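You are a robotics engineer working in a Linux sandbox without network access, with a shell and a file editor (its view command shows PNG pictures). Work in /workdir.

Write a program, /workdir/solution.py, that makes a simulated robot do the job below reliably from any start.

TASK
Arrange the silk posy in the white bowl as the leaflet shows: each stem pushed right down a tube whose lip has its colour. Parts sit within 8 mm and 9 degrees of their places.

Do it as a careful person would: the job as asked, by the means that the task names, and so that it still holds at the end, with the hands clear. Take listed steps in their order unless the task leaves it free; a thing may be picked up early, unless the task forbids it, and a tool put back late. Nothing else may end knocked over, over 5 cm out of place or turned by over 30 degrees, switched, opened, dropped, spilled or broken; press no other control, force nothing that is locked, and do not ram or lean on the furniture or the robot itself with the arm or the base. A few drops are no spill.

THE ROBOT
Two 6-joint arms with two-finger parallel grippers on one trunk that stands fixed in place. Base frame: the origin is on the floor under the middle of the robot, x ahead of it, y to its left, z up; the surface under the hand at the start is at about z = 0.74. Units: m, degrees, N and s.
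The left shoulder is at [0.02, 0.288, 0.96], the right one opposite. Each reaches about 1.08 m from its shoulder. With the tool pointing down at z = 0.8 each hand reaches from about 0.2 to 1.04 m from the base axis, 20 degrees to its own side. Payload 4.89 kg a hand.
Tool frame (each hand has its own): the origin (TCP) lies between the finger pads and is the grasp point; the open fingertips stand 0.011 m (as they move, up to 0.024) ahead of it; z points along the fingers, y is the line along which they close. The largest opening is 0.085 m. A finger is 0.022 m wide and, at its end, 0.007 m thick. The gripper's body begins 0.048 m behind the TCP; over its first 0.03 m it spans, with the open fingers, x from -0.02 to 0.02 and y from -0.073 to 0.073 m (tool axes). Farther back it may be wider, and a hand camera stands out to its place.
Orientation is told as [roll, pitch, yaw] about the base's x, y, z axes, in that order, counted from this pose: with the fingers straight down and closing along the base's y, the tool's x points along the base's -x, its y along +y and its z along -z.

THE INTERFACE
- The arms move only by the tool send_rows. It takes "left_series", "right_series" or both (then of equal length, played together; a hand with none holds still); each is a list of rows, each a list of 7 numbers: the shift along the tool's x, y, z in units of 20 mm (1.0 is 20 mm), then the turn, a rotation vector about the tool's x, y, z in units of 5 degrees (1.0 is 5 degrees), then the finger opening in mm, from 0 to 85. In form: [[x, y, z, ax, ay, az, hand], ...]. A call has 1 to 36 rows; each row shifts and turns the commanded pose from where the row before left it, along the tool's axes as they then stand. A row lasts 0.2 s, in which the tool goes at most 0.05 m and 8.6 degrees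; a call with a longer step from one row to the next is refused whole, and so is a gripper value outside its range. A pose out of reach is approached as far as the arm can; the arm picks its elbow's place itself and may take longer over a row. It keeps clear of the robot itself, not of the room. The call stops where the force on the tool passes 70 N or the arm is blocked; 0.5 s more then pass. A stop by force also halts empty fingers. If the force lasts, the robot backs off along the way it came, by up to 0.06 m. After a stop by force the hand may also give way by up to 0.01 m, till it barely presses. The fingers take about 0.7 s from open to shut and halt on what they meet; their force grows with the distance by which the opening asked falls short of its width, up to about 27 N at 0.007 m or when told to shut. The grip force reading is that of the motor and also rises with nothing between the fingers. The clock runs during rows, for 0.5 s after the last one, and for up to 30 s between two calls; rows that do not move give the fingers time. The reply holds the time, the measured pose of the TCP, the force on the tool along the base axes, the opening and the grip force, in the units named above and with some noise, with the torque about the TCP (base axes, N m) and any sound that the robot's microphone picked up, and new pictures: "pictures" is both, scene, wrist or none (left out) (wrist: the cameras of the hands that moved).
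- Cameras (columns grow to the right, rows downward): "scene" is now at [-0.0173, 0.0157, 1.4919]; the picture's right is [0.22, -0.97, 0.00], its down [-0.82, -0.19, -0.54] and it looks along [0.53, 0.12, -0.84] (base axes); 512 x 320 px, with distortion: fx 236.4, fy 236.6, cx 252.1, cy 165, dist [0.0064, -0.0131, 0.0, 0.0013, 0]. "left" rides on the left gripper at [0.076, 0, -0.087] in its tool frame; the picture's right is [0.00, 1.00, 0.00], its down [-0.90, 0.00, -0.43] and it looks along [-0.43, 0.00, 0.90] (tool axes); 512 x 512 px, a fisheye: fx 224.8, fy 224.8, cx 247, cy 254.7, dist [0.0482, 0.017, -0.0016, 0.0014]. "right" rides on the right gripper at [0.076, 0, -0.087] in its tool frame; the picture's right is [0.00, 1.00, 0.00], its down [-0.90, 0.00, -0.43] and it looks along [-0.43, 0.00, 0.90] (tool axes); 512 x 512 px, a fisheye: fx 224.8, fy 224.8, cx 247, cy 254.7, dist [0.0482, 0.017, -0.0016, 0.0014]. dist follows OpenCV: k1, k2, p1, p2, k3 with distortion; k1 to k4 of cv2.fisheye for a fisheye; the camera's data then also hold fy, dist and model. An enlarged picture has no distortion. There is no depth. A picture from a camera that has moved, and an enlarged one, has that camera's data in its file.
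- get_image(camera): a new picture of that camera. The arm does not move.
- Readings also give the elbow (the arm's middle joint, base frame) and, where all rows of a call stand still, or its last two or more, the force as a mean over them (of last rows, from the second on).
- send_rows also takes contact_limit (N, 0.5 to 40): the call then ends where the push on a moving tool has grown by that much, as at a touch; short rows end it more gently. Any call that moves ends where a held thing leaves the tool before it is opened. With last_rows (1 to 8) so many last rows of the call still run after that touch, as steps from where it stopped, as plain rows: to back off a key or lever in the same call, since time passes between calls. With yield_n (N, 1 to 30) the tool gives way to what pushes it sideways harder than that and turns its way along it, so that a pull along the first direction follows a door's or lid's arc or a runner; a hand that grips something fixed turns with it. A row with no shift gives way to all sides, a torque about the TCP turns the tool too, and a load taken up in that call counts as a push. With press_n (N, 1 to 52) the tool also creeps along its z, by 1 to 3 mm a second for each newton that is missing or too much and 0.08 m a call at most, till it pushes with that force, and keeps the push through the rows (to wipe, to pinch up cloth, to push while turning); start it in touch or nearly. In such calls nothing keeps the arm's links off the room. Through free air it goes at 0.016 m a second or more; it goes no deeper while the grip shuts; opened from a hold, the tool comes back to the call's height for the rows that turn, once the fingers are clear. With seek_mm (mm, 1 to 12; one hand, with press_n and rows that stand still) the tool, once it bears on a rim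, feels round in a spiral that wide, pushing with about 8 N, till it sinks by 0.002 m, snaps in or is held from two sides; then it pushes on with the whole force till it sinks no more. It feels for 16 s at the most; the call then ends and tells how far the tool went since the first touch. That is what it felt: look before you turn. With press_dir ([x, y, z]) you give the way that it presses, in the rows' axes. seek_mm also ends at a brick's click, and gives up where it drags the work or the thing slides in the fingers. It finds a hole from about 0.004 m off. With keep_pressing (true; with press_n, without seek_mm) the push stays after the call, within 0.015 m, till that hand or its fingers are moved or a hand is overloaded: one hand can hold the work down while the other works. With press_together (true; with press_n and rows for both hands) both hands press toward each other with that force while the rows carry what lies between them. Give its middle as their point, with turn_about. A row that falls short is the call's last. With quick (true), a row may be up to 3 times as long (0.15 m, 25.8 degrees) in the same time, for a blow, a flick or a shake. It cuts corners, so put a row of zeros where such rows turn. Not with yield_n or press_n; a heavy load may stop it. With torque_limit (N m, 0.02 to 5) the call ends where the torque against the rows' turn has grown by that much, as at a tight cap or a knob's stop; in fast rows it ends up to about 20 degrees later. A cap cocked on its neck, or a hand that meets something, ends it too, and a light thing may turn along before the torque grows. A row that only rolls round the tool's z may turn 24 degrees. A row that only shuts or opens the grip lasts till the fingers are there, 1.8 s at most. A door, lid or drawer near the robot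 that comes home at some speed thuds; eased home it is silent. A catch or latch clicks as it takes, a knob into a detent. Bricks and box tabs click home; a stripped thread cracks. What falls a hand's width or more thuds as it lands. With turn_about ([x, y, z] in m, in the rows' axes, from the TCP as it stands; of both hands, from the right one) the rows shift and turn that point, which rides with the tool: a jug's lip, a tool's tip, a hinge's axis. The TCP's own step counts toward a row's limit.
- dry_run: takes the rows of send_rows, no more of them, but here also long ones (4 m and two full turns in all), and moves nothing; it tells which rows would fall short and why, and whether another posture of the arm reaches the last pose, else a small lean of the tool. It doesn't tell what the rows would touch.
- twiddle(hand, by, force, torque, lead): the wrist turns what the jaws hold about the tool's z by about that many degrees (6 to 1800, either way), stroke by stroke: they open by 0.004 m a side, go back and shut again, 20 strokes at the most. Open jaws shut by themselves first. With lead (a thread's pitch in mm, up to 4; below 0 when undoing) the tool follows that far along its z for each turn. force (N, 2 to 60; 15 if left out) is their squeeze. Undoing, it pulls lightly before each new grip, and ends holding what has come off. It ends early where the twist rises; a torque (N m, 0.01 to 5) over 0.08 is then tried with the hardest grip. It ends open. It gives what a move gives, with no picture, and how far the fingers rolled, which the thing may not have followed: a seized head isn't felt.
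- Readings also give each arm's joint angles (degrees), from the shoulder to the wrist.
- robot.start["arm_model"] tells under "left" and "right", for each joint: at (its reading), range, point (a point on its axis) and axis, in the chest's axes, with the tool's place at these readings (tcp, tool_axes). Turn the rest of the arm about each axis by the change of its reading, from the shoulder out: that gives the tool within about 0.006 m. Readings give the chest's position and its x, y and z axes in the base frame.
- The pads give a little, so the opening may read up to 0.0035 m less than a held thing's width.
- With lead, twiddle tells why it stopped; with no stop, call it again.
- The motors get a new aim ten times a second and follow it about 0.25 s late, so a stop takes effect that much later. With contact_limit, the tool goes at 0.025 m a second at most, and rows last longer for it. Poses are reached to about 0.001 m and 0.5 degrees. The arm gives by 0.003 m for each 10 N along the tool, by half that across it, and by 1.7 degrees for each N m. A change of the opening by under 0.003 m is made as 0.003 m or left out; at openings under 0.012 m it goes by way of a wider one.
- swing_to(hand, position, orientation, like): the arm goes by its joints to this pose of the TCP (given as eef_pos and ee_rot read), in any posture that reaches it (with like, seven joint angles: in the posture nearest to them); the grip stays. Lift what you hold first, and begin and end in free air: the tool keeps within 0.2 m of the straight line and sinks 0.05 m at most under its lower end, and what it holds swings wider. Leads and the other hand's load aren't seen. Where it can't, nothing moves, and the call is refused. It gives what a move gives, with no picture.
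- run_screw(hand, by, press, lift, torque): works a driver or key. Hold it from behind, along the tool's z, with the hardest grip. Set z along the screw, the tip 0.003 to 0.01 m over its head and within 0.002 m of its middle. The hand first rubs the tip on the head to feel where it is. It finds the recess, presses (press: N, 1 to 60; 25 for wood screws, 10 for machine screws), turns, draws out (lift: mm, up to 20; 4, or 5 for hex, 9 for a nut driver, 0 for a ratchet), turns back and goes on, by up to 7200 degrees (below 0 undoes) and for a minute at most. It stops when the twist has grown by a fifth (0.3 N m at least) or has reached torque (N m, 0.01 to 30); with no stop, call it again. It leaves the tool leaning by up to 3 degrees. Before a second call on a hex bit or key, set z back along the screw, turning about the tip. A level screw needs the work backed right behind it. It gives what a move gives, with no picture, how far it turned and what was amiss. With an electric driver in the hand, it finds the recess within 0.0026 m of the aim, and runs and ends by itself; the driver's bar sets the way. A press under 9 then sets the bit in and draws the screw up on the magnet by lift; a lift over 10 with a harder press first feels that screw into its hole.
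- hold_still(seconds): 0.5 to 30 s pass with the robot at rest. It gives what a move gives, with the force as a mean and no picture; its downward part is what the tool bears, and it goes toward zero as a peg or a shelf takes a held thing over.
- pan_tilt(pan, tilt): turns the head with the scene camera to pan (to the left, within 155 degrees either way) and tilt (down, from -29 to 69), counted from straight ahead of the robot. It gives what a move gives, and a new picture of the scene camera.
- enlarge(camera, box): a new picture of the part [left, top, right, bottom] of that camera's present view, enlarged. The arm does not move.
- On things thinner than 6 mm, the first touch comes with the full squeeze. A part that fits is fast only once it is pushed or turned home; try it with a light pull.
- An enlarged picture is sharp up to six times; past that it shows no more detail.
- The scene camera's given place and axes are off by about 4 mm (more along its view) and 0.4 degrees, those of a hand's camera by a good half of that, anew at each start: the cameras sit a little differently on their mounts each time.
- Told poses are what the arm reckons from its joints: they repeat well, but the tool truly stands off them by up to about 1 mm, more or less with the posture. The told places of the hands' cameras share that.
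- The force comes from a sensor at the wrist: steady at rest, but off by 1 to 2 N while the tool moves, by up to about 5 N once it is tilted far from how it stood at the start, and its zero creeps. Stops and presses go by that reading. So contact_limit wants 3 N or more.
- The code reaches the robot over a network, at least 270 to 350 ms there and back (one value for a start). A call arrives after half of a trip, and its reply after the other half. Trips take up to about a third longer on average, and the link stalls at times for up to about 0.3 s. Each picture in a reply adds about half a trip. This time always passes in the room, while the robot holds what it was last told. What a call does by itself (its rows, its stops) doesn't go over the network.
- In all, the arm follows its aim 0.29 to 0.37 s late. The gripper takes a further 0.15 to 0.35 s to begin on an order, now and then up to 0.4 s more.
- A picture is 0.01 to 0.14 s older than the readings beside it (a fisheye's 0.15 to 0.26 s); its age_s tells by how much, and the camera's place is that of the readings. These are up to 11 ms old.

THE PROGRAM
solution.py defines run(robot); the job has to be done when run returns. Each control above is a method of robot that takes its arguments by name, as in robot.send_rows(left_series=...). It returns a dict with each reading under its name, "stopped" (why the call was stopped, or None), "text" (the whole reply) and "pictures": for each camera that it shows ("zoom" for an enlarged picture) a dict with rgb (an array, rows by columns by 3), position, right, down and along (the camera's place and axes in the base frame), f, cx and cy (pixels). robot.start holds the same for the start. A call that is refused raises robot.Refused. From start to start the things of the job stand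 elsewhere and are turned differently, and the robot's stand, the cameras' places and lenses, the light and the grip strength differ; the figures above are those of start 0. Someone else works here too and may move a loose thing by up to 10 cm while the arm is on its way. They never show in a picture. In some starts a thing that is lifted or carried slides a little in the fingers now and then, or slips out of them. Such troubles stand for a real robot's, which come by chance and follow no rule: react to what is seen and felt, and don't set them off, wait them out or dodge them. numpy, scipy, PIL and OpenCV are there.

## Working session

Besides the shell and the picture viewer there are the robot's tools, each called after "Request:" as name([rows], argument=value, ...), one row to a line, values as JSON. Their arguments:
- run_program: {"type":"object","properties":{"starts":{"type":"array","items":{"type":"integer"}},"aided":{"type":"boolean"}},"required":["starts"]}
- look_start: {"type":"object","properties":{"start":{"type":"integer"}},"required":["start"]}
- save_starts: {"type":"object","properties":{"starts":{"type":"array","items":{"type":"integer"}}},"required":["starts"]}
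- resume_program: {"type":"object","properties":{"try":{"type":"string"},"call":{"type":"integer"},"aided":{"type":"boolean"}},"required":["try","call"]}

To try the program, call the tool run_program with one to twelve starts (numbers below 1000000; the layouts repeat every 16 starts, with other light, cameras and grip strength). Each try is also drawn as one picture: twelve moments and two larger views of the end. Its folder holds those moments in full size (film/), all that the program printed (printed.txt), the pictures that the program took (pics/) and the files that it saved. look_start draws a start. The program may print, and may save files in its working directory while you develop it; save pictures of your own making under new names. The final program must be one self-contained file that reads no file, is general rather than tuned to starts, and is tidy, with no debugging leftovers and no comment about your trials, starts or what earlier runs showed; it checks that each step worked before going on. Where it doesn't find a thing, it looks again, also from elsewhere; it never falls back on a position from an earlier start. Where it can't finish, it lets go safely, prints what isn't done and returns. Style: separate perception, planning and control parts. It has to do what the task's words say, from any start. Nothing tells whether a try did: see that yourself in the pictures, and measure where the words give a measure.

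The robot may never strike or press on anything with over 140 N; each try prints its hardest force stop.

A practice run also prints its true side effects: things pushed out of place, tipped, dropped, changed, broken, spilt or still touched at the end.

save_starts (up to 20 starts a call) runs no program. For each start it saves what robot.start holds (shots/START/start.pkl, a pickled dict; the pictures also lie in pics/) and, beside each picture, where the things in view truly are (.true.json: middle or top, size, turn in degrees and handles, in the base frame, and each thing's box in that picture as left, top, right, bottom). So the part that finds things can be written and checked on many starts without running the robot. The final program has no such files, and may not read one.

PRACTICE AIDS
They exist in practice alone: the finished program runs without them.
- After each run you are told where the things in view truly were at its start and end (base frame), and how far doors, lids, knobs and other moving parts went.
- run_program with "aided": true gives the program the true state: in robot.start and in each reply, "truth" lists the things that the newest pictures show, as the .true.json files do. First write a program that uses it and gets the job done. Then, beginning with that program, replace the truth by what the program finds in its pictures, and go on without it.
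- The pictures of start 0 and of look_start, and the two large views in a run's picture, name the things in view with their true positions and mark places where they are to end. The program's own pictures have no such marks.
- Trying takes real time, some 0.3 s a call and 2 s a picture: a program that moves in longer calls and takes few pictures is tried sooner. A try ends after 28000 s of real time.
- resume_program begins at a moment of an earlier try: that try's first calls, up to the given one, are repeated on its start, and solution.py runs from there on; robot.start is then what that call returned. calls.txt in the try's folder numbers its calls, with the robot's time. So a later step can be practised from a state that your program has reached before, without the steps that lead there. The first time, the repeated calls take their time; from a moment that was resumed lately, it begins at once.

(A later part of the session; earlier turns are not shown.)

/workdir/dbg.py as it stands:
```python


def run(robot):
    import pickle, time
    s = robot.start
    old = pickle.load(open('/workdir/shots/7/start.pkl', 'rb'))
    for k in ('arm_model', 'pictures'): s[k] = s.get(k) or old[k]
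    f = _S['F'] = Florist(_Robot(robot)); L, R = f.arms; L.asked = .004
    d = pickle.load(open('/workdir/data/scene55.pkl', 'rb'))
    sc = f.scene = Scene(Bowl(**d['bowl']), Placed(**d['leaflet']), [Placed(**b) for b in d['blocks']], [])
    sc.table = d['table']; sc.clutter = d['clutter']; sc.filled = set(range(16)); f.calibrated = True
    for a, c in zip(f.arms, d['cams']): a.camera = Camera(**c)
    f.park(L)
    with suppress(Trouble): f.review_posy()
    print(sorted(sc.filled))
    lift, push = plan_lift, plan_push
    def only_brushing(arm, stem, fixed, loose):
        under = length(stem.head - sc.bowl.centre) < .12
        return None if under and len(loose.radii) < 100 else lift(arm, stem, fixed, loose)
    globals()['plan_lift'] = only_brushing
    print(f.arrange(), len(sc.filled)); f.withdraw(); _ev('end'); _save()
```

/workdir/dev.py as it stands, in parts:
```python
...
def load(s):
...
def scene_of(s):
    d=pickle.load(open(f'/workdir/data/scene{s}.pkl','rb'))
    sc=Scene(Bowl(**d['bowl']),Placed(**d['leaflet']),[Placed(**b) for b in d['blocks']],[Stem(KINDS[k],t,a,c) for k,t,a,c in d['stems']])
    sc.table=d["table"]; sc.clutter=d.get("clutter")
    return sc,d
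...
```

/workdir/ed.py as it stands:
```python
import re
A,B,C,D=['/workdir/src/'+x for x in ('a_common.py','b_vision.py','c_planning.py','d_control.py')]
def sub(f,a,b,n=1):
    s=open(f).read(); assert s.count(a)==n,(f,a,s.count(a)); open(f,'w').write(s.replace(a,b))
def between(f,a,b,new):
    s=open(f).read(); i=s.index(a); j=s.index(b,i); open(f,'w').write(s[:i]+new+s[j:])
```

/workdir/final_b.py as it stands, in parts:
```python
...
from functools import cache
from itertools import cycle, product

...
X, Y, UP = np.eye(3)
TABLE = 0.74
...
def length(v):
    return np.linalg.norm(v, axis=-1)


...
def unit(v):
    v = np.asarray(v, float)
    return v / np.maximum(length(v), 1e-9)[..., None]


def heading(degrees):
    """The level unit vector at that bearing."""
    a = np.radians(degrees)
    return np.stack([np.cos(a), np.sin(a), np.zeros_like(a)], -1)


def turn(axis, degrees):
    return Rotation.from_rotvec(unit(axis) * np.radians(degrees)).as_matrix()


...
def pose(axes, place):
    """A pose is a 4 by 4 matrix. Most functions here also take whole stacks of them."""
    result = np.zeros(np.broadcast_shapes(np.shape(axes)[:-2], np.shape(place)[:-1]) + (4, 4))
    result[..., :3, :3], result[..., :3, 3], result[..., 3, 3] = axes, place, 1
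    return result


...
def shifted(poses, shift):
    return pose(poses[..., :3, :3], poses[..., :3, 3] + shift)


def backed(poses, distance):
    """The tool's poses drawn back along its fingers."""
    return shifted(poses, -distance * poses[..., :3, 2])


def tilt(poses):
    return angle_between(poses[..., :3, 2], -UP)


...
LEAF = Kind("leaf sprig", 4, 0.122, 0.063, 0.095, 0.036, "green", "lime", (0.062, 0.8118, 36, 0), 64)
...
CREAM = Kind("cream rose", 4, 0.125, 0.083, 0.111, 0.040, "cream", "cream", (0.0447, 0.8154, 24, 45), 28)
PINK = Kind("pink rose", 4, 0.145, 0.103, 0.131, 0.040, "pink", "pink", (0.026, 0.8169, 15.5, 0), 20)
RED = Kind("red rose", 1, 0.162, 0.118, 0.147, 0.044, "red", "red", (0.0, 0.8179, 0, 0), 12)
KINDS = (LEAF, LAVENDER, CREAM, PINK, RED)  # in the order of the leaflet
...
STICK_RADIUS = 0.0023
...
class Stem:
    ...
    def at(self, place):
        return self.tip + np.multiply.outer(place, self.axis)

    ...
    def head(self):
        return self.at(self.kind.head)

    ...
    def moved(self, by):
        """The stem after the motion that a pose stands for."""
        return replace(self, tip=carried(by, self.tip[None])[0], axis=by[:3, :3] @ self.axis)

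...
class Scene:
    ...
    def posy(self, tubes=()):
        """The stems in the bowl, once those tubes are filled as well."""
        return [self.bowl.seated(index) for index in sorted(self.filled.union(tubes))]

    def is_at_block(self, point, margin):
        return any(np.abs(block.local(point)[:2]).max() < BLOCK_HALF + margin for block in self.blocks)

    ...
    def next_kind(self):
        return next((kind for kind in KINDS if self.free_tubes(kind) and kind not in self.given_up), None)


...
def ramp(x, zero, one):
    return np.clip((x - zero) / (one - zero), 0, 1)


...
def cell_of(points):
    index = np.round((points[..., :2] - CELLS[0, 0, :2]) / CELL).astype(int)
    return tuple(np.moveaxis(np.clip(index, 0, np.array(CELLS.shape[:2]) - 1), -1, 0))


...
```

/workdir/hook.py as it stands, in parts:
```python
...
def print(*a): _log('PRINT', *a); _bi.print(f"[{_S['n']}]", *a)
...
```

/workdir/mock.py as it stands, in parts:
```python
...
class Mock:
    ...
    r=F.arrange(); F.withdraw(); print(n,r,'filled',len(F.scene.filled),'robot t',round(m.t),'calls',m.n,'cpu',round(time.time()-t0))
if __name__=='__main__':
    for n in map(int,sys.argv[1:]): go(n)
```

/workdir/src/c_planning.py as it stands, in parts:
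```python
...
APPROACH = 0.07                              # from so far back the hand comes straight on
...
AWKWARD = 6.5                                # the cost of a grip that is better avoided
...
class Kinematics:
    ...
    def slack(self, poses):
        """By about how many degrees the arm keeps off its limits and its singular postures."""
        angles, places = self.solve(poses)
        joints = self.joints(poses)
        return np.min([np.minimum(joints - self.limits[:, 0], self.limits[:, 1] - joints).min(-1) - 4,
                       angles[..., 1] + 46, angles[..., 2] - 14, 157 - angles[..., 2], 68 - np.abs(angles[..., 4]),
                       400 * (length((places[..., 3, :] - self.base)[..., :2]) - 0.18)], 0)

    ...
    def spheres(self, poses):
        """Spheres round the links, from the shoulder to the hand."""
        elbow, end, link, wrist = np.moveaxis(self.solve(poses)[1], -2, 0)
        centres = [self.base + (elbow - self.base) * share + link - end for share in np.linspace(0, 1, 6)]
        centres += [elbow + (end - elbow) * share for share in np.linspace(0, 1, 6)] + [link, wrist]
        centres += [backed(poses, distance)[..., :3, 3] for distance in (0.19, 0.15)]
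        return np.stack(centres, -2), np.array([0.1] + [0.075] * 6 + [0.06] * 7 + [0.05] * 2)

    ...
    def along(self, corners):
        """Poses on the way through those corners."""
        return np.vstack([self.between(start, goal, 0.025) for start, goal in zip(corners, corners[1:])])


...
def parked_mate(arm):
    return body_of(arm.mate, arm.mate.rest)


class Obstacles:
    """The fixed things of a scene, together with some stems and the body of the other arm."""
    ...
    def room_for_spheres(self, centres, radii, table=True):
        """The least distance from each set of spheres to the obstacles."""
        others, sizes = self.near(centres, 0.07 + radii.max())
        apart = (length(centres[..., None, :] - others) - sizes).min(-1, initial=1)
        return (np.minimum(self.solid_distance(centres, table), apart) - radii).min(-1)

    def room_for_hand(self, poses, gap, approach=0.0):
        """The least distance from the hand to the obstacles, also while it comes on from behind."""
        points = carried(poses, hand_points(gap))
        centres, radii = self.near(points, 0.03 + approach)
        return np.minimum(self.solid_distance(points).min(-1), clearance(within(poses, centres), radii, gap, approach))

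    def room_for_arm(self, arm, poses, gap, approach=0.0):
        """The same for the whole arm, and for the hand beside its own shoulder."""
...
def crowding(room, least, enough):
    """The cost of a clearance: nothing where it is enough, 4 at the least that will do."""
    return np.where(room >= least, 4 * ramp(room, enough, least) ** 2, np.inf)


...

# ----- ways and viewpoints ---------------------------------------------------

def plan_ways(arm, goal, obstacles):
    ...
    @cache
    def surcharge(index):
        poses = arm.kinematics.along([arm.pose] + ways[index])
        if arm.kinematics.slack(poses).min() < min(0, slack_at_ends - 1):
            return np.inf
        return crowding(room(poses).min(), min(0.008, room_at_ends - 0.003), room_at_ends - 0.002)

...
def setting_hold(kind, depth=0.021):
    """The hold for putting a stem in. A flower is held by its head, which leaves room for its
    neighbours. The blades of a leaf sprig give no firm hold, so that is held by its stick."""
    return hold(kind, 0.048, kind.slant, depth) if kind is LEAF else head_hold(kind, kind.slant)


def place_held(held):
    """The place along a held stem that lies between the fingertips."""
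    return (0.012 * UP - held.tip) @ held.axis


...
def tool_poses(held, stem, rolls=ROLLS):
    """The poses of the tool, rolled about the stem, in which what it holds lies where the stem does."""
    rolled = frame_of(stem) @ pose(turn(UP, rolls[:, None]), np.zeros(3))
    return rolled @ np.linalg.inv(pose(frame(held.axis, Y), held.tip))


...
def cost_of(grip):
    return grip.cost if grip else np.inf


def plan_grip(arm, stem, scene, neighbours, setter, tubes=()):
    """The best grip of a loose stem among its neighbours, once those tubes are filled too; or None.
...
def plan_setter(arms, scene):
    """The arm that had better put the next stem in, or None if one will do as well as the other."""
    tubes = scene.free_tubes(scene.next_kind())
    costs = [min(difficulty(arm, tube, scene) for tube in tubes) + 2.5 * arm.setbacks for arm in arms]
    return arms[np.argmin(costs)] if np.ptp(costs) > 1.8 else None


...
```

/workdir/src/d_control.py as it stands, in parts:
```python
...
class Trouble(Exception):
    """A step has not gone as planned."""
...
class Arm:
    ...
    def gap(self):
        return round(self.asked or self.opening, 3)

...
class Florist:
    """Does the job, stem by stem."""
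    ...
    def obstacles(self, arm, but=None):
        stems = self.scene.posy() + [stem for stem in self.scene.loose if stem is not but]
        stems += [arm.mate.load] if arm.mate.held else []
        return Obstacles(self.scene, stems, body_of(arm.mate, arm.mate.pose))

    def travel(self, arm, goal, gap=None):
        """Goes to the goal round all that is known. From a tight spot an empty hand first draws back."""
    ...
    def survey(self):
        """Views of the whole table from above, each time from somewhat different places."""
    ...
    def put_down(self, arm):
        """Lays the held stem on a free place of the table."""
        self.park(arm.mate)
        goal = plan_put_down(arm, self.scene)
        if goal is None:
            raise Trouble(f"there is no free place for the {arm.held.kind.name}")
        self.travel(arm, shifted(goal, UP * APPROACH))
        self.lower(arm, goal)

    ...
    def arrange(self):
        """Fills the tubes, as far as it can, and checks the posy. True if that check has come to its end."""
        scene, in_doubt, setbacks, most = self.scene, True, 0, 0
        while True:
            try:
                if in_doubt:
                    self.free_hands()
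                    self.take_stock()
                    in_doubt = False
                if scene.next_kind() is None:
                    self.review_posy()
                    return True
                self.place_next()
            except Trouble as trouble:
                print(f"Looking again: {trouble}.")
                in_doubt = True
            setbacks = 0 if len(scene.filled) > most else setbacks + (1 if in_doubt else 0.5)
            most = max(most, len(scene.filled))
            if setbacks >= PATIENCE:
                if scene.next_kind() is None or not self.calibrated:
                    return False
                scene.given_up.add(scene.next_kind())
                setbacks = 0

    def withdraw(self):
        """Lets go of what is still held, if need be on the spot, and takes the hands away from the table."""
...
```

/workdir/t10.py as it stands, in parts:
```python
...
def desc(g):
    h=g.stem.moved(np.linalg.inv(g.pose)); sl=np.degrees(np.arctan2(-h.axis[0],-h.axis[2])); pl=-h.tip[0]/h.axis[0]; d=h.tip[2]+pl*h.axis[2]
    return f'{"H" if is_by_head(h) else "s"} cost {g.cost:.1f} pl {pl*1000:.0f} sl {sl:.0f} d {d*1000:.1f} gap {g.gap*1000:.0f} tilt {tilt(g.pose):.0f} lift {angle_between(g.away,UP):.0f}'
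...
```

```bash
cd /workdir; diff -r src src_v9 | head -220; grep -n "plan_insertion\|plan_job\|plan_setter" t10.py hook.py mock.py dbg.py
```

```text
diff -r src/c_planning.py src_v9/c_planning.py
18c18
< ROLLS, FINE_ROLLS = np.arange(0, 360, 10), np.arange(0, 360, 5)
---
> ROLLS = np.arange(0, 360, 10)
375,376c375
<     """The tool's poses in a stem's own axes for all holds and rolls, with their openings and costs,
<     and whether the stem has to change hands before it goes in."""
---
>     """The tool's poses in a stem's own axes for all holds and rolls, with their openings and costs."""
380,381c379
<     changes_hands = [kind is not LEAF and not is_ready(held) for held in holds]
<     return poses, *(np.repeat(each, len(ROLLS)) for each in (gaps, costs, changes_hands))
---
>     return poses, np.repeat(gaps, len(ROLLS)), np.repeat(costs, len(ROLLS))
415,420c413,415
< def plan_lift(arm, stem, fixed, loose, setter):
<     """The best way to take hold of a stem and to lift it, so that it stays over the table; or None.
<     Holds with which the stem ends up in the setter's hand are preferred."""
<     poses, gaps, costs, changes_hands = grip_table(stem.kind)
<     if setter and stem.kind is fixed.scene.next_kind():
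<         costs = costs + 3 * (changes_hands == (arm is setter))
---
> def plan_lift(arm, stem, fixed, loose):
>     """The best way to take hold of a stem and to lift it, so that it stays over the table; or None."""
>     poses, gaps, costs = grip_table(stem.kind)
465c460
< def plan_grip(arm, stem, scene, neighbours, setter, tubes=()):
---
> def plan_grip(arm, stem, scene, neighbours, tubes=()):
470c465
<     grip = plan_lift(arm, stem, fixed, loose, setter)
---
>     grip = plan_lift(arm, stem, fixed, loose)
475c470
<         if brushing := plan_lift(arm, stem, fixed, loose, setter):
---
>         if brushing := plan_lift(arm, stem, fixed, loose):
480c475
< def plan_job(arms, scene, setter):
---
> def plan_job(arms, scene):
485c480,483
<         grips = [grip for arm in arms if (grip := plan_grip(arm, stem, scene, neighbours, setter, tubes))]
---
>         grips = [grip for arm in arms if (grip := plan_grip(arm, stem, scene, neighbours, tubes))]
>         for grip in grips:
>             keeps_it = kind is LEAF or is_ready(stem.moved(np.linalg.inv(grip.pose)))
>             grip.cost += 3 * (stem.kind is kind and (grip.arm if keeps_it else grip.arm.mate) not in able)
511a510
>     able = [arm for arm in arms if plan_insertion(arm, setting_hold(kind), scene)]
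584,618c583,601
< def cost_of_setting(arm, held, tube, scene):
<     """The cost of putting a stem that is held like that into a tube, for each of the tool's rolls about it."""
<     obstacles, seated = Obstacles(scene, scene.posy() + scene.loose, parked_mate(arm)), scene.bowl.seated(tube)
<     poses = tool_poses(held, seated, FINE_ROLLS)
<     above = shifted(poses, seated.axis * (TUBE_DEPTH + HOVER))
<     ends = np.array([poses, above, shifted(above, UP * 0.04), backed(poses, APPROACH)])
<     room = np.minimum(obstacles.room_for_arm(arm, poses, width_held(held) + RELEASE, APPROACH),
<                       obstacles.room_for_arm(arm, above, width_held(held)))
<     wraps = np.ptp(arm.kinematics.joints(ends)[..., 5], axis=0) > 90
<     sight = np.linspace(scene.bowl.tube(tube)[0], carried(above, CAMERA_PLACE[None])[:, 0], 25, axis=1)[:, 4:]
<     blind = obstacles.room_for_spheres(sight, np.zeros(1)) < 0.002
<     return (arm.kinematics.strain(ends).max(0) + crowding(arm.kinematics.slack(ends).min(0), 0, 6)
<             + crowding(room, 0.001, 0.008) + blind + np.where(wraps, np.inf, 0))
< 
< 
< def difficulty(arm, tube, scene):
<     """How hard it will be for the arm to fill a tube."""
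<     return min(cost_of_setting(arm, setting_hold(TUBES[tube][0]), tube, scene).min(), AWKWARD)
< 
< 
< def plan_setter(arms, scene):
<     """The arm that had better put the next stem in, or None if one will do as well as the other."""
<     tubes = scene.free_tubes(scene.next_kind())
<     costs = [min(difficulty(arm, tube, scene) for tube in tubes) + 2.5 * arm.setbacks for arm in arms]
<     return arms[np.argmin(costs)] if np.ptp(costs) > 1.8 else None
< 
< 
< def plan_insertion(arm, scene):
<     """A free tube for the stem in the hand, and the tool's roll about it there; or None.
<     The tubes that the other arm finds hardest, and that are farthest from it, come first."""
<     options = []
<     for tube in scene.free_tubes(arm.held.kind):
<         urgency = difficulty(arm.mate, tube, scene) + 12 * length(scene.bowl.tube(tube)[0] - arm.mate.kinematics.base)
<         costs = cost_of_setting(arm, arm.held, tube, scene) - urgency
<         options += [(cost, tube, roll) for cost, roll in zip(costs, FINE_ROLLS) if np.isfinite(cost)]
---
> def plan_insertion(arm, held, scene):
>     """A free tube for a stem that is held like that, and the tool's roll about it there; or None.
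>     The tubes that are farthest from the other arm come first."""
>     kind = held.kind
>     obstacles, rolls, options = Obstacles(scene, scene.posy() + scene.loose, parked_mate(arm)), np.arange(0, 360, 5), []
>     for tube in scene.free_tubes(kind):
>         seated = scene.bowl.seated(tube)
>         poses = tool_poses(held, seated, rolls)
>         above = shifted(poses, seated.axis * (TUBE_DEPTH + HOVER))
>         ends = [poses, above, shifted(above, UP * 0.04), backed(poses, APPROACH)]
>         room = np.minimum(obstacles.room_for_arm(arm, poses, width_held(held) + RELEASE, APPROACH),
>                           obstacles.room_for_arm(arm, above, width_held(held)))
>         wraps = np.ptp([arm.kinematics.joints(end)[:, 5] for end in ends], axis=0) > 90
>         lip = scene.bowl.tube(tube)[0]
>         sight = np.linspace(lip, carried(above, CAMERA_PLACE[None])[:, 0], 25, axis=1)[:, 4:]
>         blind = obstacles.room_for_spheres(sight, np.zeros(1)) < 0.002
>         costs = (np.max([arm.kinematics.strain(end) for end in ends], 0) + crowding(room, 0.001, 0.008)
>                  + blind - 12 * length(lip - arm.mate.kinematics.base))
>         options += [(cost, tube, roll) for cost, roll in zip(costs[~wraps], rolls[~wraps]) if np.isfinite(cost)]
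623,624c606
<     """A pose in which the held stem lies at a free place of the table, or None. That place is within
<     easy reach of the other arm, if that one had better put the stem in."""
---
>     """A pose in which the held stem lies at a free place of the table, or None."""
635,636d616
<     if kind is scene.next_kind() and plan_setter((arm, arm.mate), scene) is arm.mate:
<         costs += 20 * np.maximum(length(heads - arm.mate.kinematics.base) - 0.7, 0)
diff -r src/d_control.py src_v9/d_control.py
35d34
<         self.setbacks = 0   # how often it has had to lay a stem down again, since the last one went in
288,289c287,288
<         scene, setter, inspected = self.scene, plan_setter(self.arms, self.scene), []
<         while grip := plan_job(self.arms, scene, setter):
---
>         scene, inspected = self.scene, []
>         while grip := plan_job(self.arms, scene):
295,296c294
<             neighbours = [stem for stem in scene.loose if stem is not grip.stem]
<             closer = plan_grip(grip.arm, grip.stem, scene, neighbours, setter)
---
>             closer = plan_grip(grip.arm, grip.stem, scene, [stem for stem in scene.loose if stem is not grip.stem])
383c381
<         plan = plan_insertion(arm, scene)
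---
>         plan = plan_insertion(arm, arm.held, scene)
410d407
<         arm.setbacks = arm.mate.setbacks = 0
477d473
<                 arm.setbacks += 1
t10.py:19:        t1=time.time(); se_=plan_setter(A,sc); se_ and print(s,"  setter",se_.side,sc.free_tubes(sc.next_kind())); g=plan_job(A,sc,se_); worst=max(worst,time.time()-t1)
t10.py:39:            p=plan_insertion(a,sc)
hook.py:59:_wrap(None, 'plan_insertion', None, lambda r, c, a, sc: _log('INSERT', a.side, r and (r[0], int(r[1]))))
```

```bash
cd /workdir; export OMP_NUM_THREADS=1; cat > fuzz.py <<'E'
"""Control + planning on made-up layouts with a mock robot: noisy holds, slips, moved stems."""
import dev, copy
from dev import *
from mock import Mock
def lying(kind,head,b):
    rise=(kind.width/2-STICK_RADIUS)/kind.head; ax=unit(heading(b)+UP*rise); h=np.array([head[0],head[1],TABLE+kind.width/2]); return Stem(kind,h-ax*kind.head,ax)
def free(sc,st,others,gap=.003):
    c,r=st.spheres()
    return sc.table[cell_of(c)].all() and Obstacles(sc,others).room_for_spheres(c,r,table=False)>gap
def layout(seed):
    R=np.random.default_rng(seed); n=seed%16; sc,d=scene_of(n); H=np.array([s.head for s in sc.loose]); lo,hi=H.min(0),H.max(0)
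    sc.bowl.yaw=R.uniform(-45,45); sc.bowl.x+=R.uniform(-.02,.02); sc.bowl.y+=R.uniform(-.02,.02)
    out=[s for s in sc.loose if s.is_upright or s.head[2]>.775 and sc.is_at_block(s.head,0)]
    for s in sc.loose:
        if s in out: continue
        for _ in range(2000):
            t=lying(s.kind,R.uniform(lo,hi),R.uniform(0,360))
            if free(sc,t,out): out.append(t); break
        else: out.append(s)
    sc.loose=out; return sc,R
def go(seed,sc=None,verbose=False,slip=.03):
    s0,R=layout(seed); sc=sc or s0; m=Mock(seed%16); F=m.F=Florist(m); t0=time.time(); first=[1]; log=[]
    def say(*a): log.append(' '.join(map(str,a))); verbose and print(*a,flush=True)
    dev.print=lambda *a: say(len(F.scene.filled),*a)
    def stock():
        if first: vars(F.scene).update(vars(sc)); F.calibrated=True; first.pop()
        F.survey()
    F.take_stock=stock; old=F.reach
    def reach(g):
        m.grip=g
        if g.pushes or g.cost>AWKWARD: say(len(F.scene.filled),'PUSH' if g.pushes else 'hard',g.arm.side,g.stem.kind.name,g.stem.head.round(2),round(g.cost,1))
        elif verbose: print('  grip',g.arm.side,g.stem.kind.name,g.stem.head.round(2),round(g.cost,1))
        return old(g)
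    F.reach=reach; oldd=F.put_down
    def down(a): k=a.held.kind; oldd(a); x=F.scene.loose[-1]; F.scene.loose[-1]=lying(k,x.head,np.degrees(np.arctan2(x.axis[1],x.axis[0]))); say(len(F.scene.filled),'down',a.side,k.name,x.head.round(2))
    F.put_down=down; olds=F.show
    def show(a):
        if R.random()<slip:
            st=a.load; a.held=None; m.gap[a.side]=0.
            for i in range(500):
                t=lying(st.kind,st.head+R.normal(0,.03+i*.0005,3),R.uniform(0,360))
                if free(F.scene,t,F.scene.loose+F.scene.posy(),.0005): break
            F.scene.loose.append(t); raise Trouble(f'slip {t.head.round(2)}')
        olds(a)
    F.show=show
    def held(v,x):
        a=next(a for a in F.arms if a.held and length(a.load.tip-x.tip)<1e-6)
        if getattr(a.held,'seen',0): return x
        p=x.at(place_held(a.held)); T=turn(a.pose[:3,1],R.normal(0,3))@turn(R.normal(size=3),R.normal(0,1.5))
        return Stem(x.kind,p+T@(x.tip-p)+R.normal(0,.0007,3),T@x.axis)
    dev.measure_stem=lambda v,x,sc:x; dev.measure_held=held; dev.refine_bowl=lambda v,b:b; dev.colour_cast=lambda p:np.zeros(2); dev.is_seated=lambda *a:True
    try: r=F.arrange(); F.withdraw()
    except Exception: import traceback; say(traceback.format_exc()); r='CRASH'
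    import builtins
    builtins.print(seed,'OK' if r is True and len(F.scene.filled)==17 else f'FAILED {r}',len(F.scene.filled),'t',round(m.t),'cpu',round(time.time()-t0),'|',' | '.join(l.replace('Looking again: ','!') for l in log)[:900],flush=True)
    del dev.print
if __name__=='__main__':
    for n in map(int,sys.argv[1:]): go(n,verbose=len(sys.argv)==2)
E
cat > t47.py <<'E'
from fuzz import *
sc,d=scene_of(57); sc.filled={0,1,3}; L=[s for s in sc.loose if s.kind is LEAF]; sc.loose=[s for s in sc.loose if s.kind is not LEAF or s is L[0]]; sc.given_up={CREAM,PINK,RED}
go(9,sc,True,0)
E
(python3 t47.py > o1.txt 2>&1 &) ; python3 -c "
from fuzz import *
go(9,scene_of(57)[0],True,0)" > o2.txt 2>&1; sleep 5; cat o1.txt o2.txt
```

```text
  grip left leaf sprig [0.44 0.63 0.76] 3.8
3 Looking again: the left hand cannot bring the leaf sprig to a tube.
3 down left leaf sprig [ 0.35 -0.3   0.76]
  grip right leaf sprig [ 0.35 -0.3   0.76] 2.0
  grip right lavender stem [ 0.46 -0.05  0.84] 1.4
  grip left lavender stem [0.46 0.54 0.84] 1.4
  grip right lavender stem [ 0.39 -0.2   0.84] 1.4
  grip left lavender stem [0.39 0.39 0.84] 1.4
9 FAILED True 8 t 514 cpu 23 | 3 !the left hand cannot bring the leaf sprig to a tube. | 3 down left leaf sprig [ 0.35 -0.3   0.76]
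  grip left leaf sprig [0.5  0.35 0.76] 0.5
  grip left leaf sprig [ 0.59 -0.09  0.76] 0.5
  grip right leaf sprig [ 0.41 -0.33  0.76] 0.7
  grip left leaf sprig [0.44 0.63 0.76] 0.8
  grip right lavender stem [ 0.46 -0.05  0.84] 1.4
  grip left lavender stem [0.46 0.54 0.84] 1.4
  grip right lavender stem [ 0.39 -0.2   0.84] 1.4
  grip left lavender stem [0.39 0.39 0.84] 1.4
  grip left cream rose [0.36 0.32 0.77] 0.4
  grip right cream rose [0.44 0.3  0.91] 0.0
  grip left cream rose [0.42 0.1  0.77] 0.8
  grip right cream rose [ 0.52 -0.18  0.91] 0.0
  grip left cream rose [0.52 0.45 0.79] 1.7
  grip right cream rose [0.44 0.3  0.91] 0.0
  grip left cream rose [0.63 0.03 0.76] 4.2
  grip right cream rose [ 0.52 -0.12  0.91] 0.0
  grip right pink rose [ 0.56 -0.32  0.76] 0.1
  grip left pink rose [ 0.52 -0.18  0.91] 0.0
  grip left pink rose [0.4  0.35 0.76] 1.2
  grip right pink rose [0.44 0.3  0.91] 0.0
  grip left pink rose [0.31 0.03 0.76] 1.3
  grip right pink rose [ 0.52 -0.18  0.91] 0.0
  grip left pink rose [0.33 0.18 0.76] 2.2
  grip right pink rose [ 0.52 -0.18  0.91] 0.0
  grip left red rose [0.67 0.45 0.76] 0.0
  grip right red rose [0.44 0.3  0.91] 0.0
9 OK 17 t 1439 cpu 69 | 
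```

```bash
cd /workdir; export OMP_NUM_THREADS=1; python3 fuzz.py $(seq 100 2 146) > f1.txt 2>&1 & cd /workdir; OMP_NUM_THREADS=1 python3 fuzz.py $(seq 101 2 147) > f2.txt 2>&1; wait; echo done
```

```text
Still running in the background as job /tmp/bash_jobs.1000/443f2e3632a3 (pid 15476).
```

```bash
cd /workdir; cat f1.txt f2.txt | sort -n; ps aux | grep fuzz | head
```

```text
100 OK 17 t 1474 cpu 66 | 2 !slip [0.53 0.64 0.76].
101 OK 17 t 1587 cpu 167 | 0 down left leaf sprig [ 0.77 -0.18  0.76] | 3 down right leaf sprig [ 0.7  -0.3   0.76] | 15 !slip [0.62 0.32 0.76].
102 OK 17 t 1548 cpu 108 | 0 down right pink rose [ 0.35 -0.27  0.76] | 3 hard right leaf sprig [ 0.39 -0.04  0.84] 6.6 | 13 !slip [0.61 0.24 0.76].
103 OK 17 t 1547 cpu 63 | 2 down right leaf sprig [ 0.35 -0.3   0.76] | 3 down right cream rose [ 0.74 -0.21  0.76]
104 OK 17 t 1582 cpu 68 | 0 down left leaf sprig [ 0.42 -0.34  0.76] | 0 down right lavender stem [ 0.77 -0.24  0.76] | 0 PUSH right leaf sprig [ 0.52 -0.03  0.76] 10.8 | 0 down left leaf sprig [ 0.58 -0.34  0.76]
105 OK 17 t 1653 cpu 78 | 1 down left leaf sprig [ 0.48 -0.27  0.76] | 4 down right red rose [ 0.74 -0.21  0.76] | 6 !slip [ 0.43 -0.01  0.75]. | 8 !slip [ 0.63 -0.25  0.76].
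106 OK 17 t 1579 cpu 156 | 13 !slip [0.7  0.07 0.76]. | 16 !there is no room for the hands to meet. | 16 down right red rose [ 0.67 -0.08  0.77]
107 OK 17 t 1430 cpu 69 | 4 down left cream rose [ 0.74 -0.08  0.76]
108 OK 17 t 1441 cpu 52 | 4 down left cream rose [0.35 0.24 0.76]
109 OK 17 t 1677 cpu 73 | 3 down left pink rose [0.42 0.24 0.76] | 3 down left leaf sprig [0.67 0.34 0.76] | 5 !slip [ 0.45 -0.08  0.75]. | 10 !slip [0.33 0.34 0.76].
110 OK 17 t 1605 cpu 106 | 2 down right leaf sprig [ 0.35 -0.3   0.76] | 3 down left lavender stem [0.77 0.4  0.77] | 6 !slip [ 0.39 -0.26  0.75]. | 7 hard right lavender stem [ 0.39 -0.26  0.75] 6.6
111 OK 17 t 1631 cpu 61 | 0 down left cream rose [ 0.35 -0.27  0.76] | 4 down left pink rose [ 0.51 -0.3   0.76] | 11 down left pink rose [ 0.64 -0.02  0.76]
112 OK 17 t 1673 cpu 184 | 0 down left pink rose [0.54 0.72 0.76] | 0 down left cream rose [ 0.7  -0.18  0.76] | 0 PUSH left pink rose [0.62 0.2  0.76] 8.0 | 3 down right leaf sprig [ 0.48 -0.3   0.76] | 15 !there is no free way for the right hand. | 15 down right pink rose [ 0.35 -0.05  0.77]
113 OK 17 t 1550 cpu 161 | 0 down left cream rose [ 0.35 -0.21  0.76] | 1 down right leaf sprig [ 0.51 -0.3   0.76]
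114 OK 17 t 1544 cpu 95 | 0 down left leaf sprig [ 0.8  -0.18  0.76] | 0 down right cream rose [ 0.7  -0.3   0.76] | 4 down left pink rose [ 0.42 -0.3   0.76]
115 OK 17 t 1474 cpu 61 | 
116 OK 17 t 1730 cpu 96 | 1 down left leaf sprig [0.45 0.27 0.76] | 2 down left leaf sprig [0.45 0.27 0.76] | 3 down left lavender stem [0.42 0.18 0.76] | 4 down left pink rose [ 0.67 -0.3   0.76] | 6 !slip [ 0.53 -0.07  0.75]. | 7 PUSH right lavender stem [ 0.53 -0.07  0.75] 9.0
117 OK 17 t 1527 cpu 95 | 0 hard left pink rose [0.43 0.15 0.76] 7.6 | 0 down left pink rose [ 0.64 -0.37  0.76] | 3 down right red rose [ 0.67 -0.14  0.76]
118 OK 17 t 1548 cpu 60 | 0 down left pink rose [ 0.58 -0.3   0.76] | 0 down left cream rose [ 0.74 -0.21  0.76] | 3 hard right leaf sprig [ 0.39 -0.04  0.84] 6.6
119 OK 17 t 1590 cpu 120 | 0 hard left cream rose [0.69 0.23 0.76] 8.4 | 0 down left cream rose [0.7  0.4  0.76] | 4 down left pink rose [0.35 0.34 0.76] | 4 down left red rose [ 0.64 -0.3   0.77]
120 OK 17 t 1697 cpu 113 | 0 down left pink rose [ 0.42 -0.34  0.76] | 0 down left leaf sprig [0.67 0.37 0.76] | 0 !slip [0.64 0.29 0.76]. | 3 down right cream rose [ 0.67 -0.27  0.76] | 3 down right lavender stem [ 0.64 -0.37  0.76] | 3 PUSH right leaf sprig [ 0.51 -0.05  0.76] 8.1 | 3 hard left leaf sprig [ 0.57 -0.04  0.76] 32.0
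121 OK 17 t 1439 cpu 91 | 3 down left leaf sprig [ 0.35 -0.27  0.76]
122 OK 17 t 1515 cpu 61 | 3 down left leaf sprig [0.74 0.27 0.76]
123 OK 17 t 1711 cpu 70 | 0 down left pink rose [ 0.74 -0.21  0.76] | 0 down left pink rose [ 0.54 -0.3   0.76] | 0 down left pink rose [ 0.35 -0.24  0.76] | 0 down right lavender stem [ 0.74 -0.11  0.77] | 5 !slip [0.5  0.63 0.75]. | 7 PUSH left lavender stem [0.5  0.63 0.75] 7.0
124 OK 17 t 1692 cpu 92 | 4 down left red rose [ 0.61 -0.27  0.76] | 7 !slip [ 0.43 -0.23  0.75]. | 7 PUSH right lavender stem [ 0.43 -0.23  0.75] 7.8 | 7 PUSH right lavender stem [ 0.48 -0.23  0.75] 7.7 | 7 PUSH right lavender stem [ 0.54 -0.23  0.75] 6.8 | 7 down right red rose [ 0.61 -0.3   0.76]
125 OK 17 t 1446 cpu 73 | 3 hard left leaf sprig [0.48 0.04 0.76] 8.3 | 3 down left leaf sprig [ 0.35 -0.08  0.76]
126 OK 17 t 1538 cpu 50 | 5 !slip [ 0.48 -0.05  0.75]. | 7 hard right lavender stem [ 0.48 -0.05  0.75] 8.0
127 OK 17 t 1459 cpu 48 | 
128 OK 17 t 1602 cpu 84 | 0 down left red rose [ 0.35 -0.27  0.76] | 0 down left leaf sprig [ 0.51 -0.3   0.76] | 0 PUSH left leaf sprig [0.61 0.2  0.76] 7.1 | 2 down right leaf sprig [ 0.54 -0.3   0.77] | 3 down left leaf sprig [0.7  0.5  0.76]
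129 OK 17 t 1546 cpu 58 | 0 down left cream rose [0.77 0.4  0.76] | 15 !slip [ 0.35 -0.03  0.76].
130 OK 17 t 1550 cpu 69 | 1 down left cream rose [ 0.54 -0.3   0.76] | 1 down left cream rose [ 0.67 -0.18  0.76] | 1 down left pink rose [ 0.8  -0.24  0.77]
131 OK 17 t 1492 cpu 105 | 0 down left pink rose [0.35 0.08 0.76]
132 OK 17 t 1545 cpu 102 | 2 down left leaf sprig [0.74 0.37 0.76] | 3 down left pink rose [ 0.67 -0.27  0.76] | 4 down right red rose [ 0.42 -0.34  0.77]
133 OK 17 t 1520 cpu 126 | 3 down left leaf sprig [0.74 0.34 0.76] | 11 down left pink rose [0.77 0.34 0.76]
134 OK 17 t 1544 cpu 49 | 3 hard left leaf sprig [ 0.39 -0.04  0.84] 6.6 | 4 down left pink rose [0.77 0.4  0.76] | 8 !slip [0.7  0.54 0.76].
135 OK 17 t 1616 cpu 89 | 0 down left pink rose [ 0.35 -0.3   0.76] | 2 down left leaf sprig [0.77 0.4  0.76] | 3 down right leaf sprig [ 0.7  -0.24  0.76] | 4 down left red rose [0.77 0.4  0.77]
136 FAILED True 16 t 2212 cpu 105 | 0 down left pink rose [0.67 0.3  0.76] | 1 PUSH left leaf sprig [0.45 0.1  0.76] 8.8 | 2 down left leaf sprig [0.74 0.4  0.76] | 3 PUSH left leaf sprig [0.48 0.15 0.76] 7.1 | 3 hard right leaf sprig [0.53 0.17 0.76] 6.8 | 3 down right leaf sprig [0.45 0.27 0.76] | 3 down right leaf sprig [0.45 0.27 0.76] | 3 down right leaf sprig [0.45 0.27 0.76] | 3 down right leaf sprig [0.45 0.27 0.76] | 3 down right leaf sprig [0.45 0.27 0.76] | 3 down right leaf sprig [0.45 0.27 0.76] | 3 down right leaf sprig [0.45 0.27 0.76] | 3 down right leaf sprig [0.45 0.27 0.76] | 3 down right leaf sprig [0.45 0.27 0.76] | 3 down right leaf sprig [0.45 0.27 0.76] | 3 down right leaf sprig [0.45 0.27 0.76] | 3 down right leaf sprig [0.45 0.27 0.76] | 3 down right leaf sprig [0.45 0.27 0.76] | 3 down right leaf sprig [0.45 0.27 0.76] | 3 down right leaf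 sprig [0.45 0.27 0.76]
137 OK 17 t 1552 cpu 78 | 3 PUSH left leaf sprig [0.59 0.28 0.76] 7.0 | 3 PUSH left leaf sprig [0.54 0.27 0.76] 7.7 | 3 down left leaf sprig [ 0.35 -0.3   0.76]
138 OK 17 t 1641 cpu 111 | 1 !slip [ 0.68 -0.05  0.76]. | 3 PUSH left leaf sprig [0.65 0.05 0.76] 7.7 | 3 hard left leaf sprig [0.61 0.02 0.76] 6.6 | 3 down left leaf sprig [ 0.77 -0.27  0.76] | 13 !slip [ 0.42 -0.04  0.76].
139 OK 17 t 1675 cpu 76 | 0 down right pink rose [ 0.35 -0.27  0.76] | 3 down left red rose [0.38 0.72 0.77] | 3 PUSH left leaf sprig [0.42 0.6  0.76] 8.0 | 4 down right cream rose [ 0.64 -0.3   0.76] | 9 !slip [ 0.67 -0.3   0.76].
140 OK 17 t 1442 cpu 60 | 
141 OK 17 t 1513 cpu 55 | 0 down right red rose [ 0.67 -0.21  0.76] | 0 PUSH right leaf sprig [ 0.65 -0.    0.76] 7.5 | 2 down right leaf sprig [ 0.35 -0.05  0.76] | 3 down right leaf sprig [ 0.35 -0.05  0.76]
142 OK 17 t 1570 cpu 96 | 0 down left pink rose [0.7  0.3  0.76] | 4 down right pink rose [ 0.7  -0.21  0.76] | 4 down right red rose [ 0.35 -0.27  0.76]
143 OK 17 t 1786 cpu 82 | 0 down right pink rose [ 0.42 -0.3   0.76] | 3 PUSH left leaf sprig [0.58 0.11 0.76] 8.6 | 3 PUSH left leaf sprig [0.53 0.14 0.76] 7.5 | 3 PUSH left leaf sprig [0.5  0.18 0.76] 7.5 | 3 down left leaf sprig [0.35 0.18 0.76] | 11 !the right hand cannot bring the cream rose to a tube. | 11 down right cream rose [0.35 0.08 0.77] | 16 !slip [0.36 0.24 0.76].
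agent    15817  0.0  0.0   4320  2632 ?        S    14:53   0:00 grep fuzz
```

```bash
cd /workdir; export OMP_NUM_THREADS=1; cat > t48.py <<'E'
from fuzz import *
import t10
old=dev.plan_put_down; n=[0]
def ppd(arm,sc):
    n[0]+=1
    if n[0]>=5:
        pickle.dump((vars(sc.bowl),sc.filled,[(KINDS.index(x.kind),x.tip,x.axis) for x in sc.loose],arm.side,arm.pose,arm.gap,(arm.held.tip,arm.held.axis)),open('/tmp/pd.pkl','wb'))
        P=old(arm,sc); st=arm.held.moved(P); st=lying(LEAF,st.head,np.degrees(np.arctan2(st.axis[1],st.axis[0])))
        print('axis',st.axis.round(2),'setter',plan_setter((arm,arm.mate),sc).side, sc.bowl)
        for a in (arm,arm.mate):
            g=plan_grip(a,st,sc,sc.loose,None); print(a.side,t10.desc(g))
            poses=tool_poses(setting_hold(LEAF,.0205),st); i=tilt(poses).argmin(); p=poses[i]
            fixed=Obstacles(sc,sc.posy(),parked_mate(a))
            print('  ready: slack',a.kinematics.slack(p).round(1),a.kinematics.slack(backed(p,APPROACH)).round(1),'hand',fixed.room_for_hand(p,.02,APPROACH).round(4),'arm',fixed.room_for_arm(a,p,.02,APPROACH).round(4))
        sys.exit()
    return old(arm,sc)
dev.plan_put_down=ppd
go(136,verbose=True)
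E
python3 t48.py 2>&1 | tail -20; tail -n2 f1.txt f2.txt
```

```text
  grip left pink rose [0.55 0.18 0.76] 0.2
0 down left pink rose [0.67 0.3  0.76]
  grip left leaf sprig [0.48 0.18 0.76] 0.8
1 PUSH left leaf sprig [0.45 0.1  0.76] 8.8
  grip left leaf sprig [0.41 0.53 0.76] 3.3
  grip left leaf sprig [0.6  0.19 0.76] 4.2
2 down left leaf sprig [0.74 0.4  0.76]
  grip left leaf sprig [0.74 0.4  0.76] 0.8
3 PUSH left leaf sprig [0.48 0.15 0.76] 7.1
3 hard right leaf sprig [0.53 0.17 0.76] 6.8
3 down right leaf sprig [0.45 0.27 0.76]
  grip right leaf sprig [0.45 0.27 0.76] 3.6
3 down right leaf sprig [0.45 0.27 0.76]
  grip right leaf sprig [0.45 0.27 0.76] 3.6
axis [-0.99  0.    0.16] setter right Bowl(x=np.float64(0.5521956176043301), y=np.float64(0.05947734535563595), yaw=-33.530218117206026)
right s cost 3.6 pl 50 sl 82 d 18.5 gap 20 tilt 1 lift 0
  ready: slack 42.5 43.7 hand 0.0034 arm 0.0034
left s cost 3.7 pl 50 sl -82 d 18.5 gap 20 tilt 1 lift 0
  ready: slack -6.9 -6.8 hand 0.0034 arm 0.0034
==> f1.txt <==
142 OK 17 t 1570 cpu 96 | 0 down left pink rose [0.7  0.3  0.76] | 4 down right pink rose [ 0.7  -0.21  0.76] | 4 down right red rose [ 0.35 -0.27  0.76]
144 OK 17 t 1695 cpu 128 | 2 down right leaf sprig [ 0.64 -0.27  0.77] | 3 PUSH left leaf sprig [0.61 0.19 0.76] 8.4 | 3 PUSH left leaf sprig [0.61 0.13 0.76] 7.0 | 3 down left pink rose [ 0.7  -0.11  0.76] | 3 down left pink rose [ 0.64 -0.24  0.76] | 3 down right lavender stem [ 0.45 -0.3   0.76] | 3 down left leaf sprig [ 0.58 -0.3   0.76]

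==> f2.txt <==
143 OK 17 t 1786 cpu 82 | 0 down right pink rose [ 0.42 -0.3   0.76] | 3 PUSH left leaf sprig [0.58 0.11 0.76] 8.6 | 3 PUSH left leaf sprig [0.53 0.14 0.76] 7.5 | 3 PUSH left leaf sprig [0.5  0.18 0.76] 7.5 | 3 down left leaf sprig [0.35 0.18 0.76] | 11 !the right hand cannot bring the cream rose to a tube. | 11 down right cream rose [0.35 0.08 0.77] | 16 !slip [0.36 0.24 0.76].
145 OK 17 t 1688 cpu 128 | 1 down left pink rose [ 0.35 -0.11  0.76] | 3 !slip [ 0.5  -0.31  0.76]. | 4 down left pink rose [ 0.61 -0.3   0.76] | 4 down left cream rose [0.67 0.4  0.76] | 6 !slip [0.4  0.35 0.75].
```

```bash
cd /workdir; export OMP_NUM_THREADS=1; grep -n "cheapest(" src/*.py; sed -n '/^def plan_put_down/,$p' src/c_planning.py; grep -n "^CELL" src/*.py
```

```text
src/c_planning.py:198:def cheapest(costs, surcharge, batch=100):
src/c_planning.py:244:    while (index := cheapest(costs, lambda part: surcharge(part[0]), 1)[0]) is not None:
src/c_planning.py:255:    index, _ = cheapest(costs, lambda part: crowding(obstacles.room_for_arm(arm, poses[part], WIDE), 0.02, 0.04), 20)
src/c_planning.py:410:    index, cost = cheapest(np.array([grip.cost for grip in grips]),
src/c_planning.py:434:    index, cost = cheapest(costs, surcharge)
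src/c_planning.py:563:    index, _ = cheapest(costs, surcharge, 20)
src/c_planning.py:580:    index, _ = cheapest(costs, surcharge)
src/c_planning.py:653:    return chosen.get(cheapest(costs, surcharge)[0])
def plan_put_down(arm, scene):
    """A pose in which the held stem lies at a free place of the table, or None. That place is within
    easy reach of the other arm, if that one had better put the stem in."""
    held, kind = arm.held, arm.held.kind
    inside = ndimage.binary_erosion(scene.table, iterations=12)
    heads = np.repeat(CELLS[::8, ::8][inside[::8, ::8]], 12, 0) + UP * kind.width / 2
    rise = (kind.width / 2 - STICK_RADIUS) / kind.head
    axes = unit(heading(np.arange(len(heads)) * 30.0) + UP * rise)
    line = heads[:, None] - axes[:, None] * np.linspace(0, kind.head, 5)[:, None]
    now = held.moved(arm.pose).head
    costs = (3 * length(heads - now) + 3 * ramp(np.abs(heads[:, 1]), 0.3, 0.5) + 6 * over_bowl(now, heads, scene)
             + crowding(length(line - scene.bowl.centre).min(1), 0.17, 0.24)
             + np.where(inside[cell_of(line)].all(1), 0, np.inf))
    if kind is scene.next_kind() and plan_setter((arm, arm.mate), scene) is arm.mate:
        costs += 20 * np.maximum(length(heads - arm.mate.kinematics.base) - 0.7, 0)
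    obstacles, chosen = Obstacles(scene, scene.posy(range(len(TUBES))) + scene.loose, parked_mate(arm)), {}

    def surcharge(part):
        total = crowding(obstacles.room_for_spheres(line[part], np.zeros(1), table=False), 0.03, 0.07)
        for i, index in enumerate(part):
            if np.isfinite(total[i]):
                poses = tool_poses(held, Stem(kind, line[index, -1], axes[index]))
                poses = poses[tilt(poses) < tilt(poses).min() + 12]
                fingertips = carried(poses, hand_points(arm.gap + RELEASE))[..., 2].min(1)
                poses = shifted(poses, UP * np.maximum(TABLE + 0.004 - fingertips, 0.003)[:, None])
                cost = (arm.kinematics.strain(poses) + arm.kinematics.strain(shifted(poses, UP * APPROACH))
                        + crowding(obstacles.room_for_arm(arm, poses, arm.gap + RELEASE, APPROACH), 0.002, 0.004))
                total[i] += cost.min()
                chosen[index] = poses[cost.argmin()]
        return total

    return chosen.get(cheapest(costs, surcharge)[0])
src/b_vision.py:230:CELL = 0.004
src/b_vision.py:231:CELLS = grid(np.arange(0.16, 0.96, CELL), np.arange(-0.56, 0.84, CELL), [TABLE])[:, :, 0]
```

```bash
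cd /workdir; export OMP_NUM_THREADS=1; cat > e13.py <<'E'
from ed import *
between(C,'def cheapest(','# ----- ways and viewpoints','''def ranked(costs, surcharge, batch=100):
    """The indices and the costs of the possible choices, the best first. Surcharges are dear to compute,
    so they are asked for only once they can matter."""
    order, totals = np.argsort(costs)[:np.isfinite(costs).sum()], np.full(len(costs), np.inf)
    for start in range(0, len(order), batch):
        part, others = order[start:start + batch], order[start + batch:]
        totals[part] = costs[part] + surcharge(part)
        while np.isfinite(totals.min()) and totals.min() <= costs[others].min(initial=np.inf):
            index = totals.argmin()
            yield index, totals[index]
            totals[index] = np.inf


def cheapest(costs, surcharge, batch=100):
    return next(ranked(costs, surcharge, batch), (None, np.inf))


''')
sub(C,'''    @cache
    def surcharge(index):
        poses = arm.kinematics.along([arm.pose] + ways[index])
''','''    def surcharge(part):
        poses = arm.kinematics.along([arm.pose] + ways[part[0]])
''')
sub(C,'''    while (index := cheapest(costs, lambda part: surcharge(part[0]), 1)[0]) is not None:
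        costs[index] = np.inf
        yield ways[index]
''','''    return (ways[index] for index, _ in ranked(costs, surcharge, 1))
''')
sub(C,'''    """A pose in which the held stem lies at a free place of the table, or None. That place is within
    easy reach of the other arm, if that one had better put the stem in."""
    held, kind = arm.held, arm.held.kind
''','''    """A pose in which the held stem lies at a free place of the table, or None. From there it is easy
    to take again, also for the other arm if that one had better put it in."""
    arms, held, kind = (arm, arm.mate), arm.held, arm.held.kind
    setter = plan_setter(arms, scene) if kind is scene.next_kind() else None
''')
sub(C,'''    if kind is scene.next_kind() and plan_setter((arm, arm.mate), scene) is arm.mate:
        costs += 20 * np.maximum(length(heads - arm.mate.kinematics.base) - 0.7, 0)
''','''    if setter:
        costs += 20 * np.maximum(length(heads - setter.kinematics.base) - 0.7, 0)
''')
sub(C,'''    def surcharge(part):
        total = crowding(obstacles.room_for_spheres(line''','''    def laid(index):
        return Stem(kind, line[index, -1], axes[index])

    def surcharge(part):
        total = crowding(obstacles.room_for_spheres(line''')
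sub(C,'tool_poses(held, Stem(kind, line[index, -1], axes[index]))','tool_poses(held, laid(index))')
sub(C,'''    return chosen.get(cheapest(costs, surcharge)[0])
''','''    best, least = None, np.inf
    for index, cost in islice(ranked(costs, surcharge), 24):
        if cost >= least:
            break
        regrip = min(cost_of(plan_grip(each, laid(index), scene, scene.loose, setter)) for each in arms)
        if (cost := cost + 8 * ramp(regrip, 2, 6)) < least:
            best, least = chosen[index], cost
    return best
''')
sub(A,'from itertools import cycle, product','from itertools import cycle, islice, product')
sub(D,'''        """Lays the held stem on a free place of the table."""
''','''        """Lays the held stem on a free place of the table. If it was meant to go in, that place and
        that hold are not to be chosen again."""
''')
sub(D,'''        self.travel(arm, shifted(goal, UP * APPROACH))
''','''        if arm.held.kind is self.scene.next_kind():
            arm.kinematics.failures.append(goal)
        self.travel(arm, shifted(goal, UP * APPROACH))
''')
E
python3 e13.py; (timeout 500 python3 fuzz.py 136 116 141 > f1.txt 2>&1 &); timeout 500 python3 fuzz.py 104 120 143 > f2.txt 2>&1; sleep 20; cat f1.txt f2.txt
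```

```text
136 OK 17 t 1589 cpu 138 | 0 down left pink rose [0.67 0.3  0.76] | 1 PUSH left leaf sprig [0.45 0.1  0.76] 8.8 | 2 down left leaf sprig [0.74 0.4  0.76] | 3 PUSH left leaf sprig [0.48 0.15 0.76] 7.1 | 3 hard right leaf sprig [0.53 0.17 0.76] 6.8 | 3 down right leaf sprig [ 0.7  -0.27  0.76]
116 OK 17 t 1741 cpu 119 | 1 down left leaf sprig [0.45 0.27 0.76] | 2 down left leaf sprig [0.45 0.27 0.76] | 3 down left lavender stem [0.42 0.18 0.76] | 4 down left pink rose [ 0.67 -0.3   0.76] | 6 !slip [ 0.53 -0.07  0.75]. | 7 PUSH right lavender stem [ 0.53 -0.07  0.75] 9.0
141 OK 17 t 1521 cpu 60 | 0 down right red rose [ 0.67 -0.21  0.76] | 0 PUSH right leaf sprig [ 0.65 -0.    0.76] 7.5 | 2 down right leaf sprig [ 0.35 -0.05  0.76] | 3 down right leaf sprig [ 0.51 -0.37  0.76]
146 OK 17 t 1688 cpu 263 | 3 down left leaf sprig [0.7  0.34 0.76] | 4 PUSH left pink rose [0.59 0.27 0.76] 9.4 | 4 hard left pink rose [0.63 0.23 0.76] 7.0 | 4 down left pink rose [0.74 0.3  0.76] | 11 !the left hand cannot bring the cream rose to a tube. | 11 down left cream rose [ 0.67 -0.14  0.76] | 14 !slip [0.74 0.08 0.76].
104 OK 17 t 1598 cpu 121 | 0 down left leaf sprig [ 0.42 -0.34  0.76] | 0 down right lavender stem [ 0.77 -0.24  0.76] | 0 PUSH right leaf sprig [ 0.52 -0.03  0.76] 10.8 | 0 down left leaf sprig [ 0.58 -0.34  0.76]
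120 OK 17 t 1693 cpu 148 | 0 down left pink rose [ 0.42 -0.34  0.76] | 0 down left leaf sprig [0.67 0.37 0.76] | 0 !slip [0.64 0.29 0.76]. | 3 down right cream rose [ 0.67 -0.27  0.76] | 3 down right lavender stem [ 0.64 -0.37  0.76] | 3 PUSH right leaf sprig [ 0.51 -0.05  0.76] 8.1 | 3 hard left leaf sprig [ 0.57 -0.04  0.76] 32.0
143 OK 17 t 1790 cpu 92 | 0 down right pink rose [ 0.42 -0.3   0.76] | 3 PUSH left leaf sprig [0.58 0.11 0.76] 8.6 | 3 PUSH left leaf sprig [0.53 0.14 0.76] 7.5 | 3 PUSH left leaf sprig [0.5  0.18 0.76] 7.5 | 3 down left leaf sprig [0.35 0.18 0.76] | 11 !the right hand cannot bring the cream rose to a tube. | 11 down right cream rose [0.35 0.08 0.77] | 16 !slip [0.36 0.24 0.76].
```

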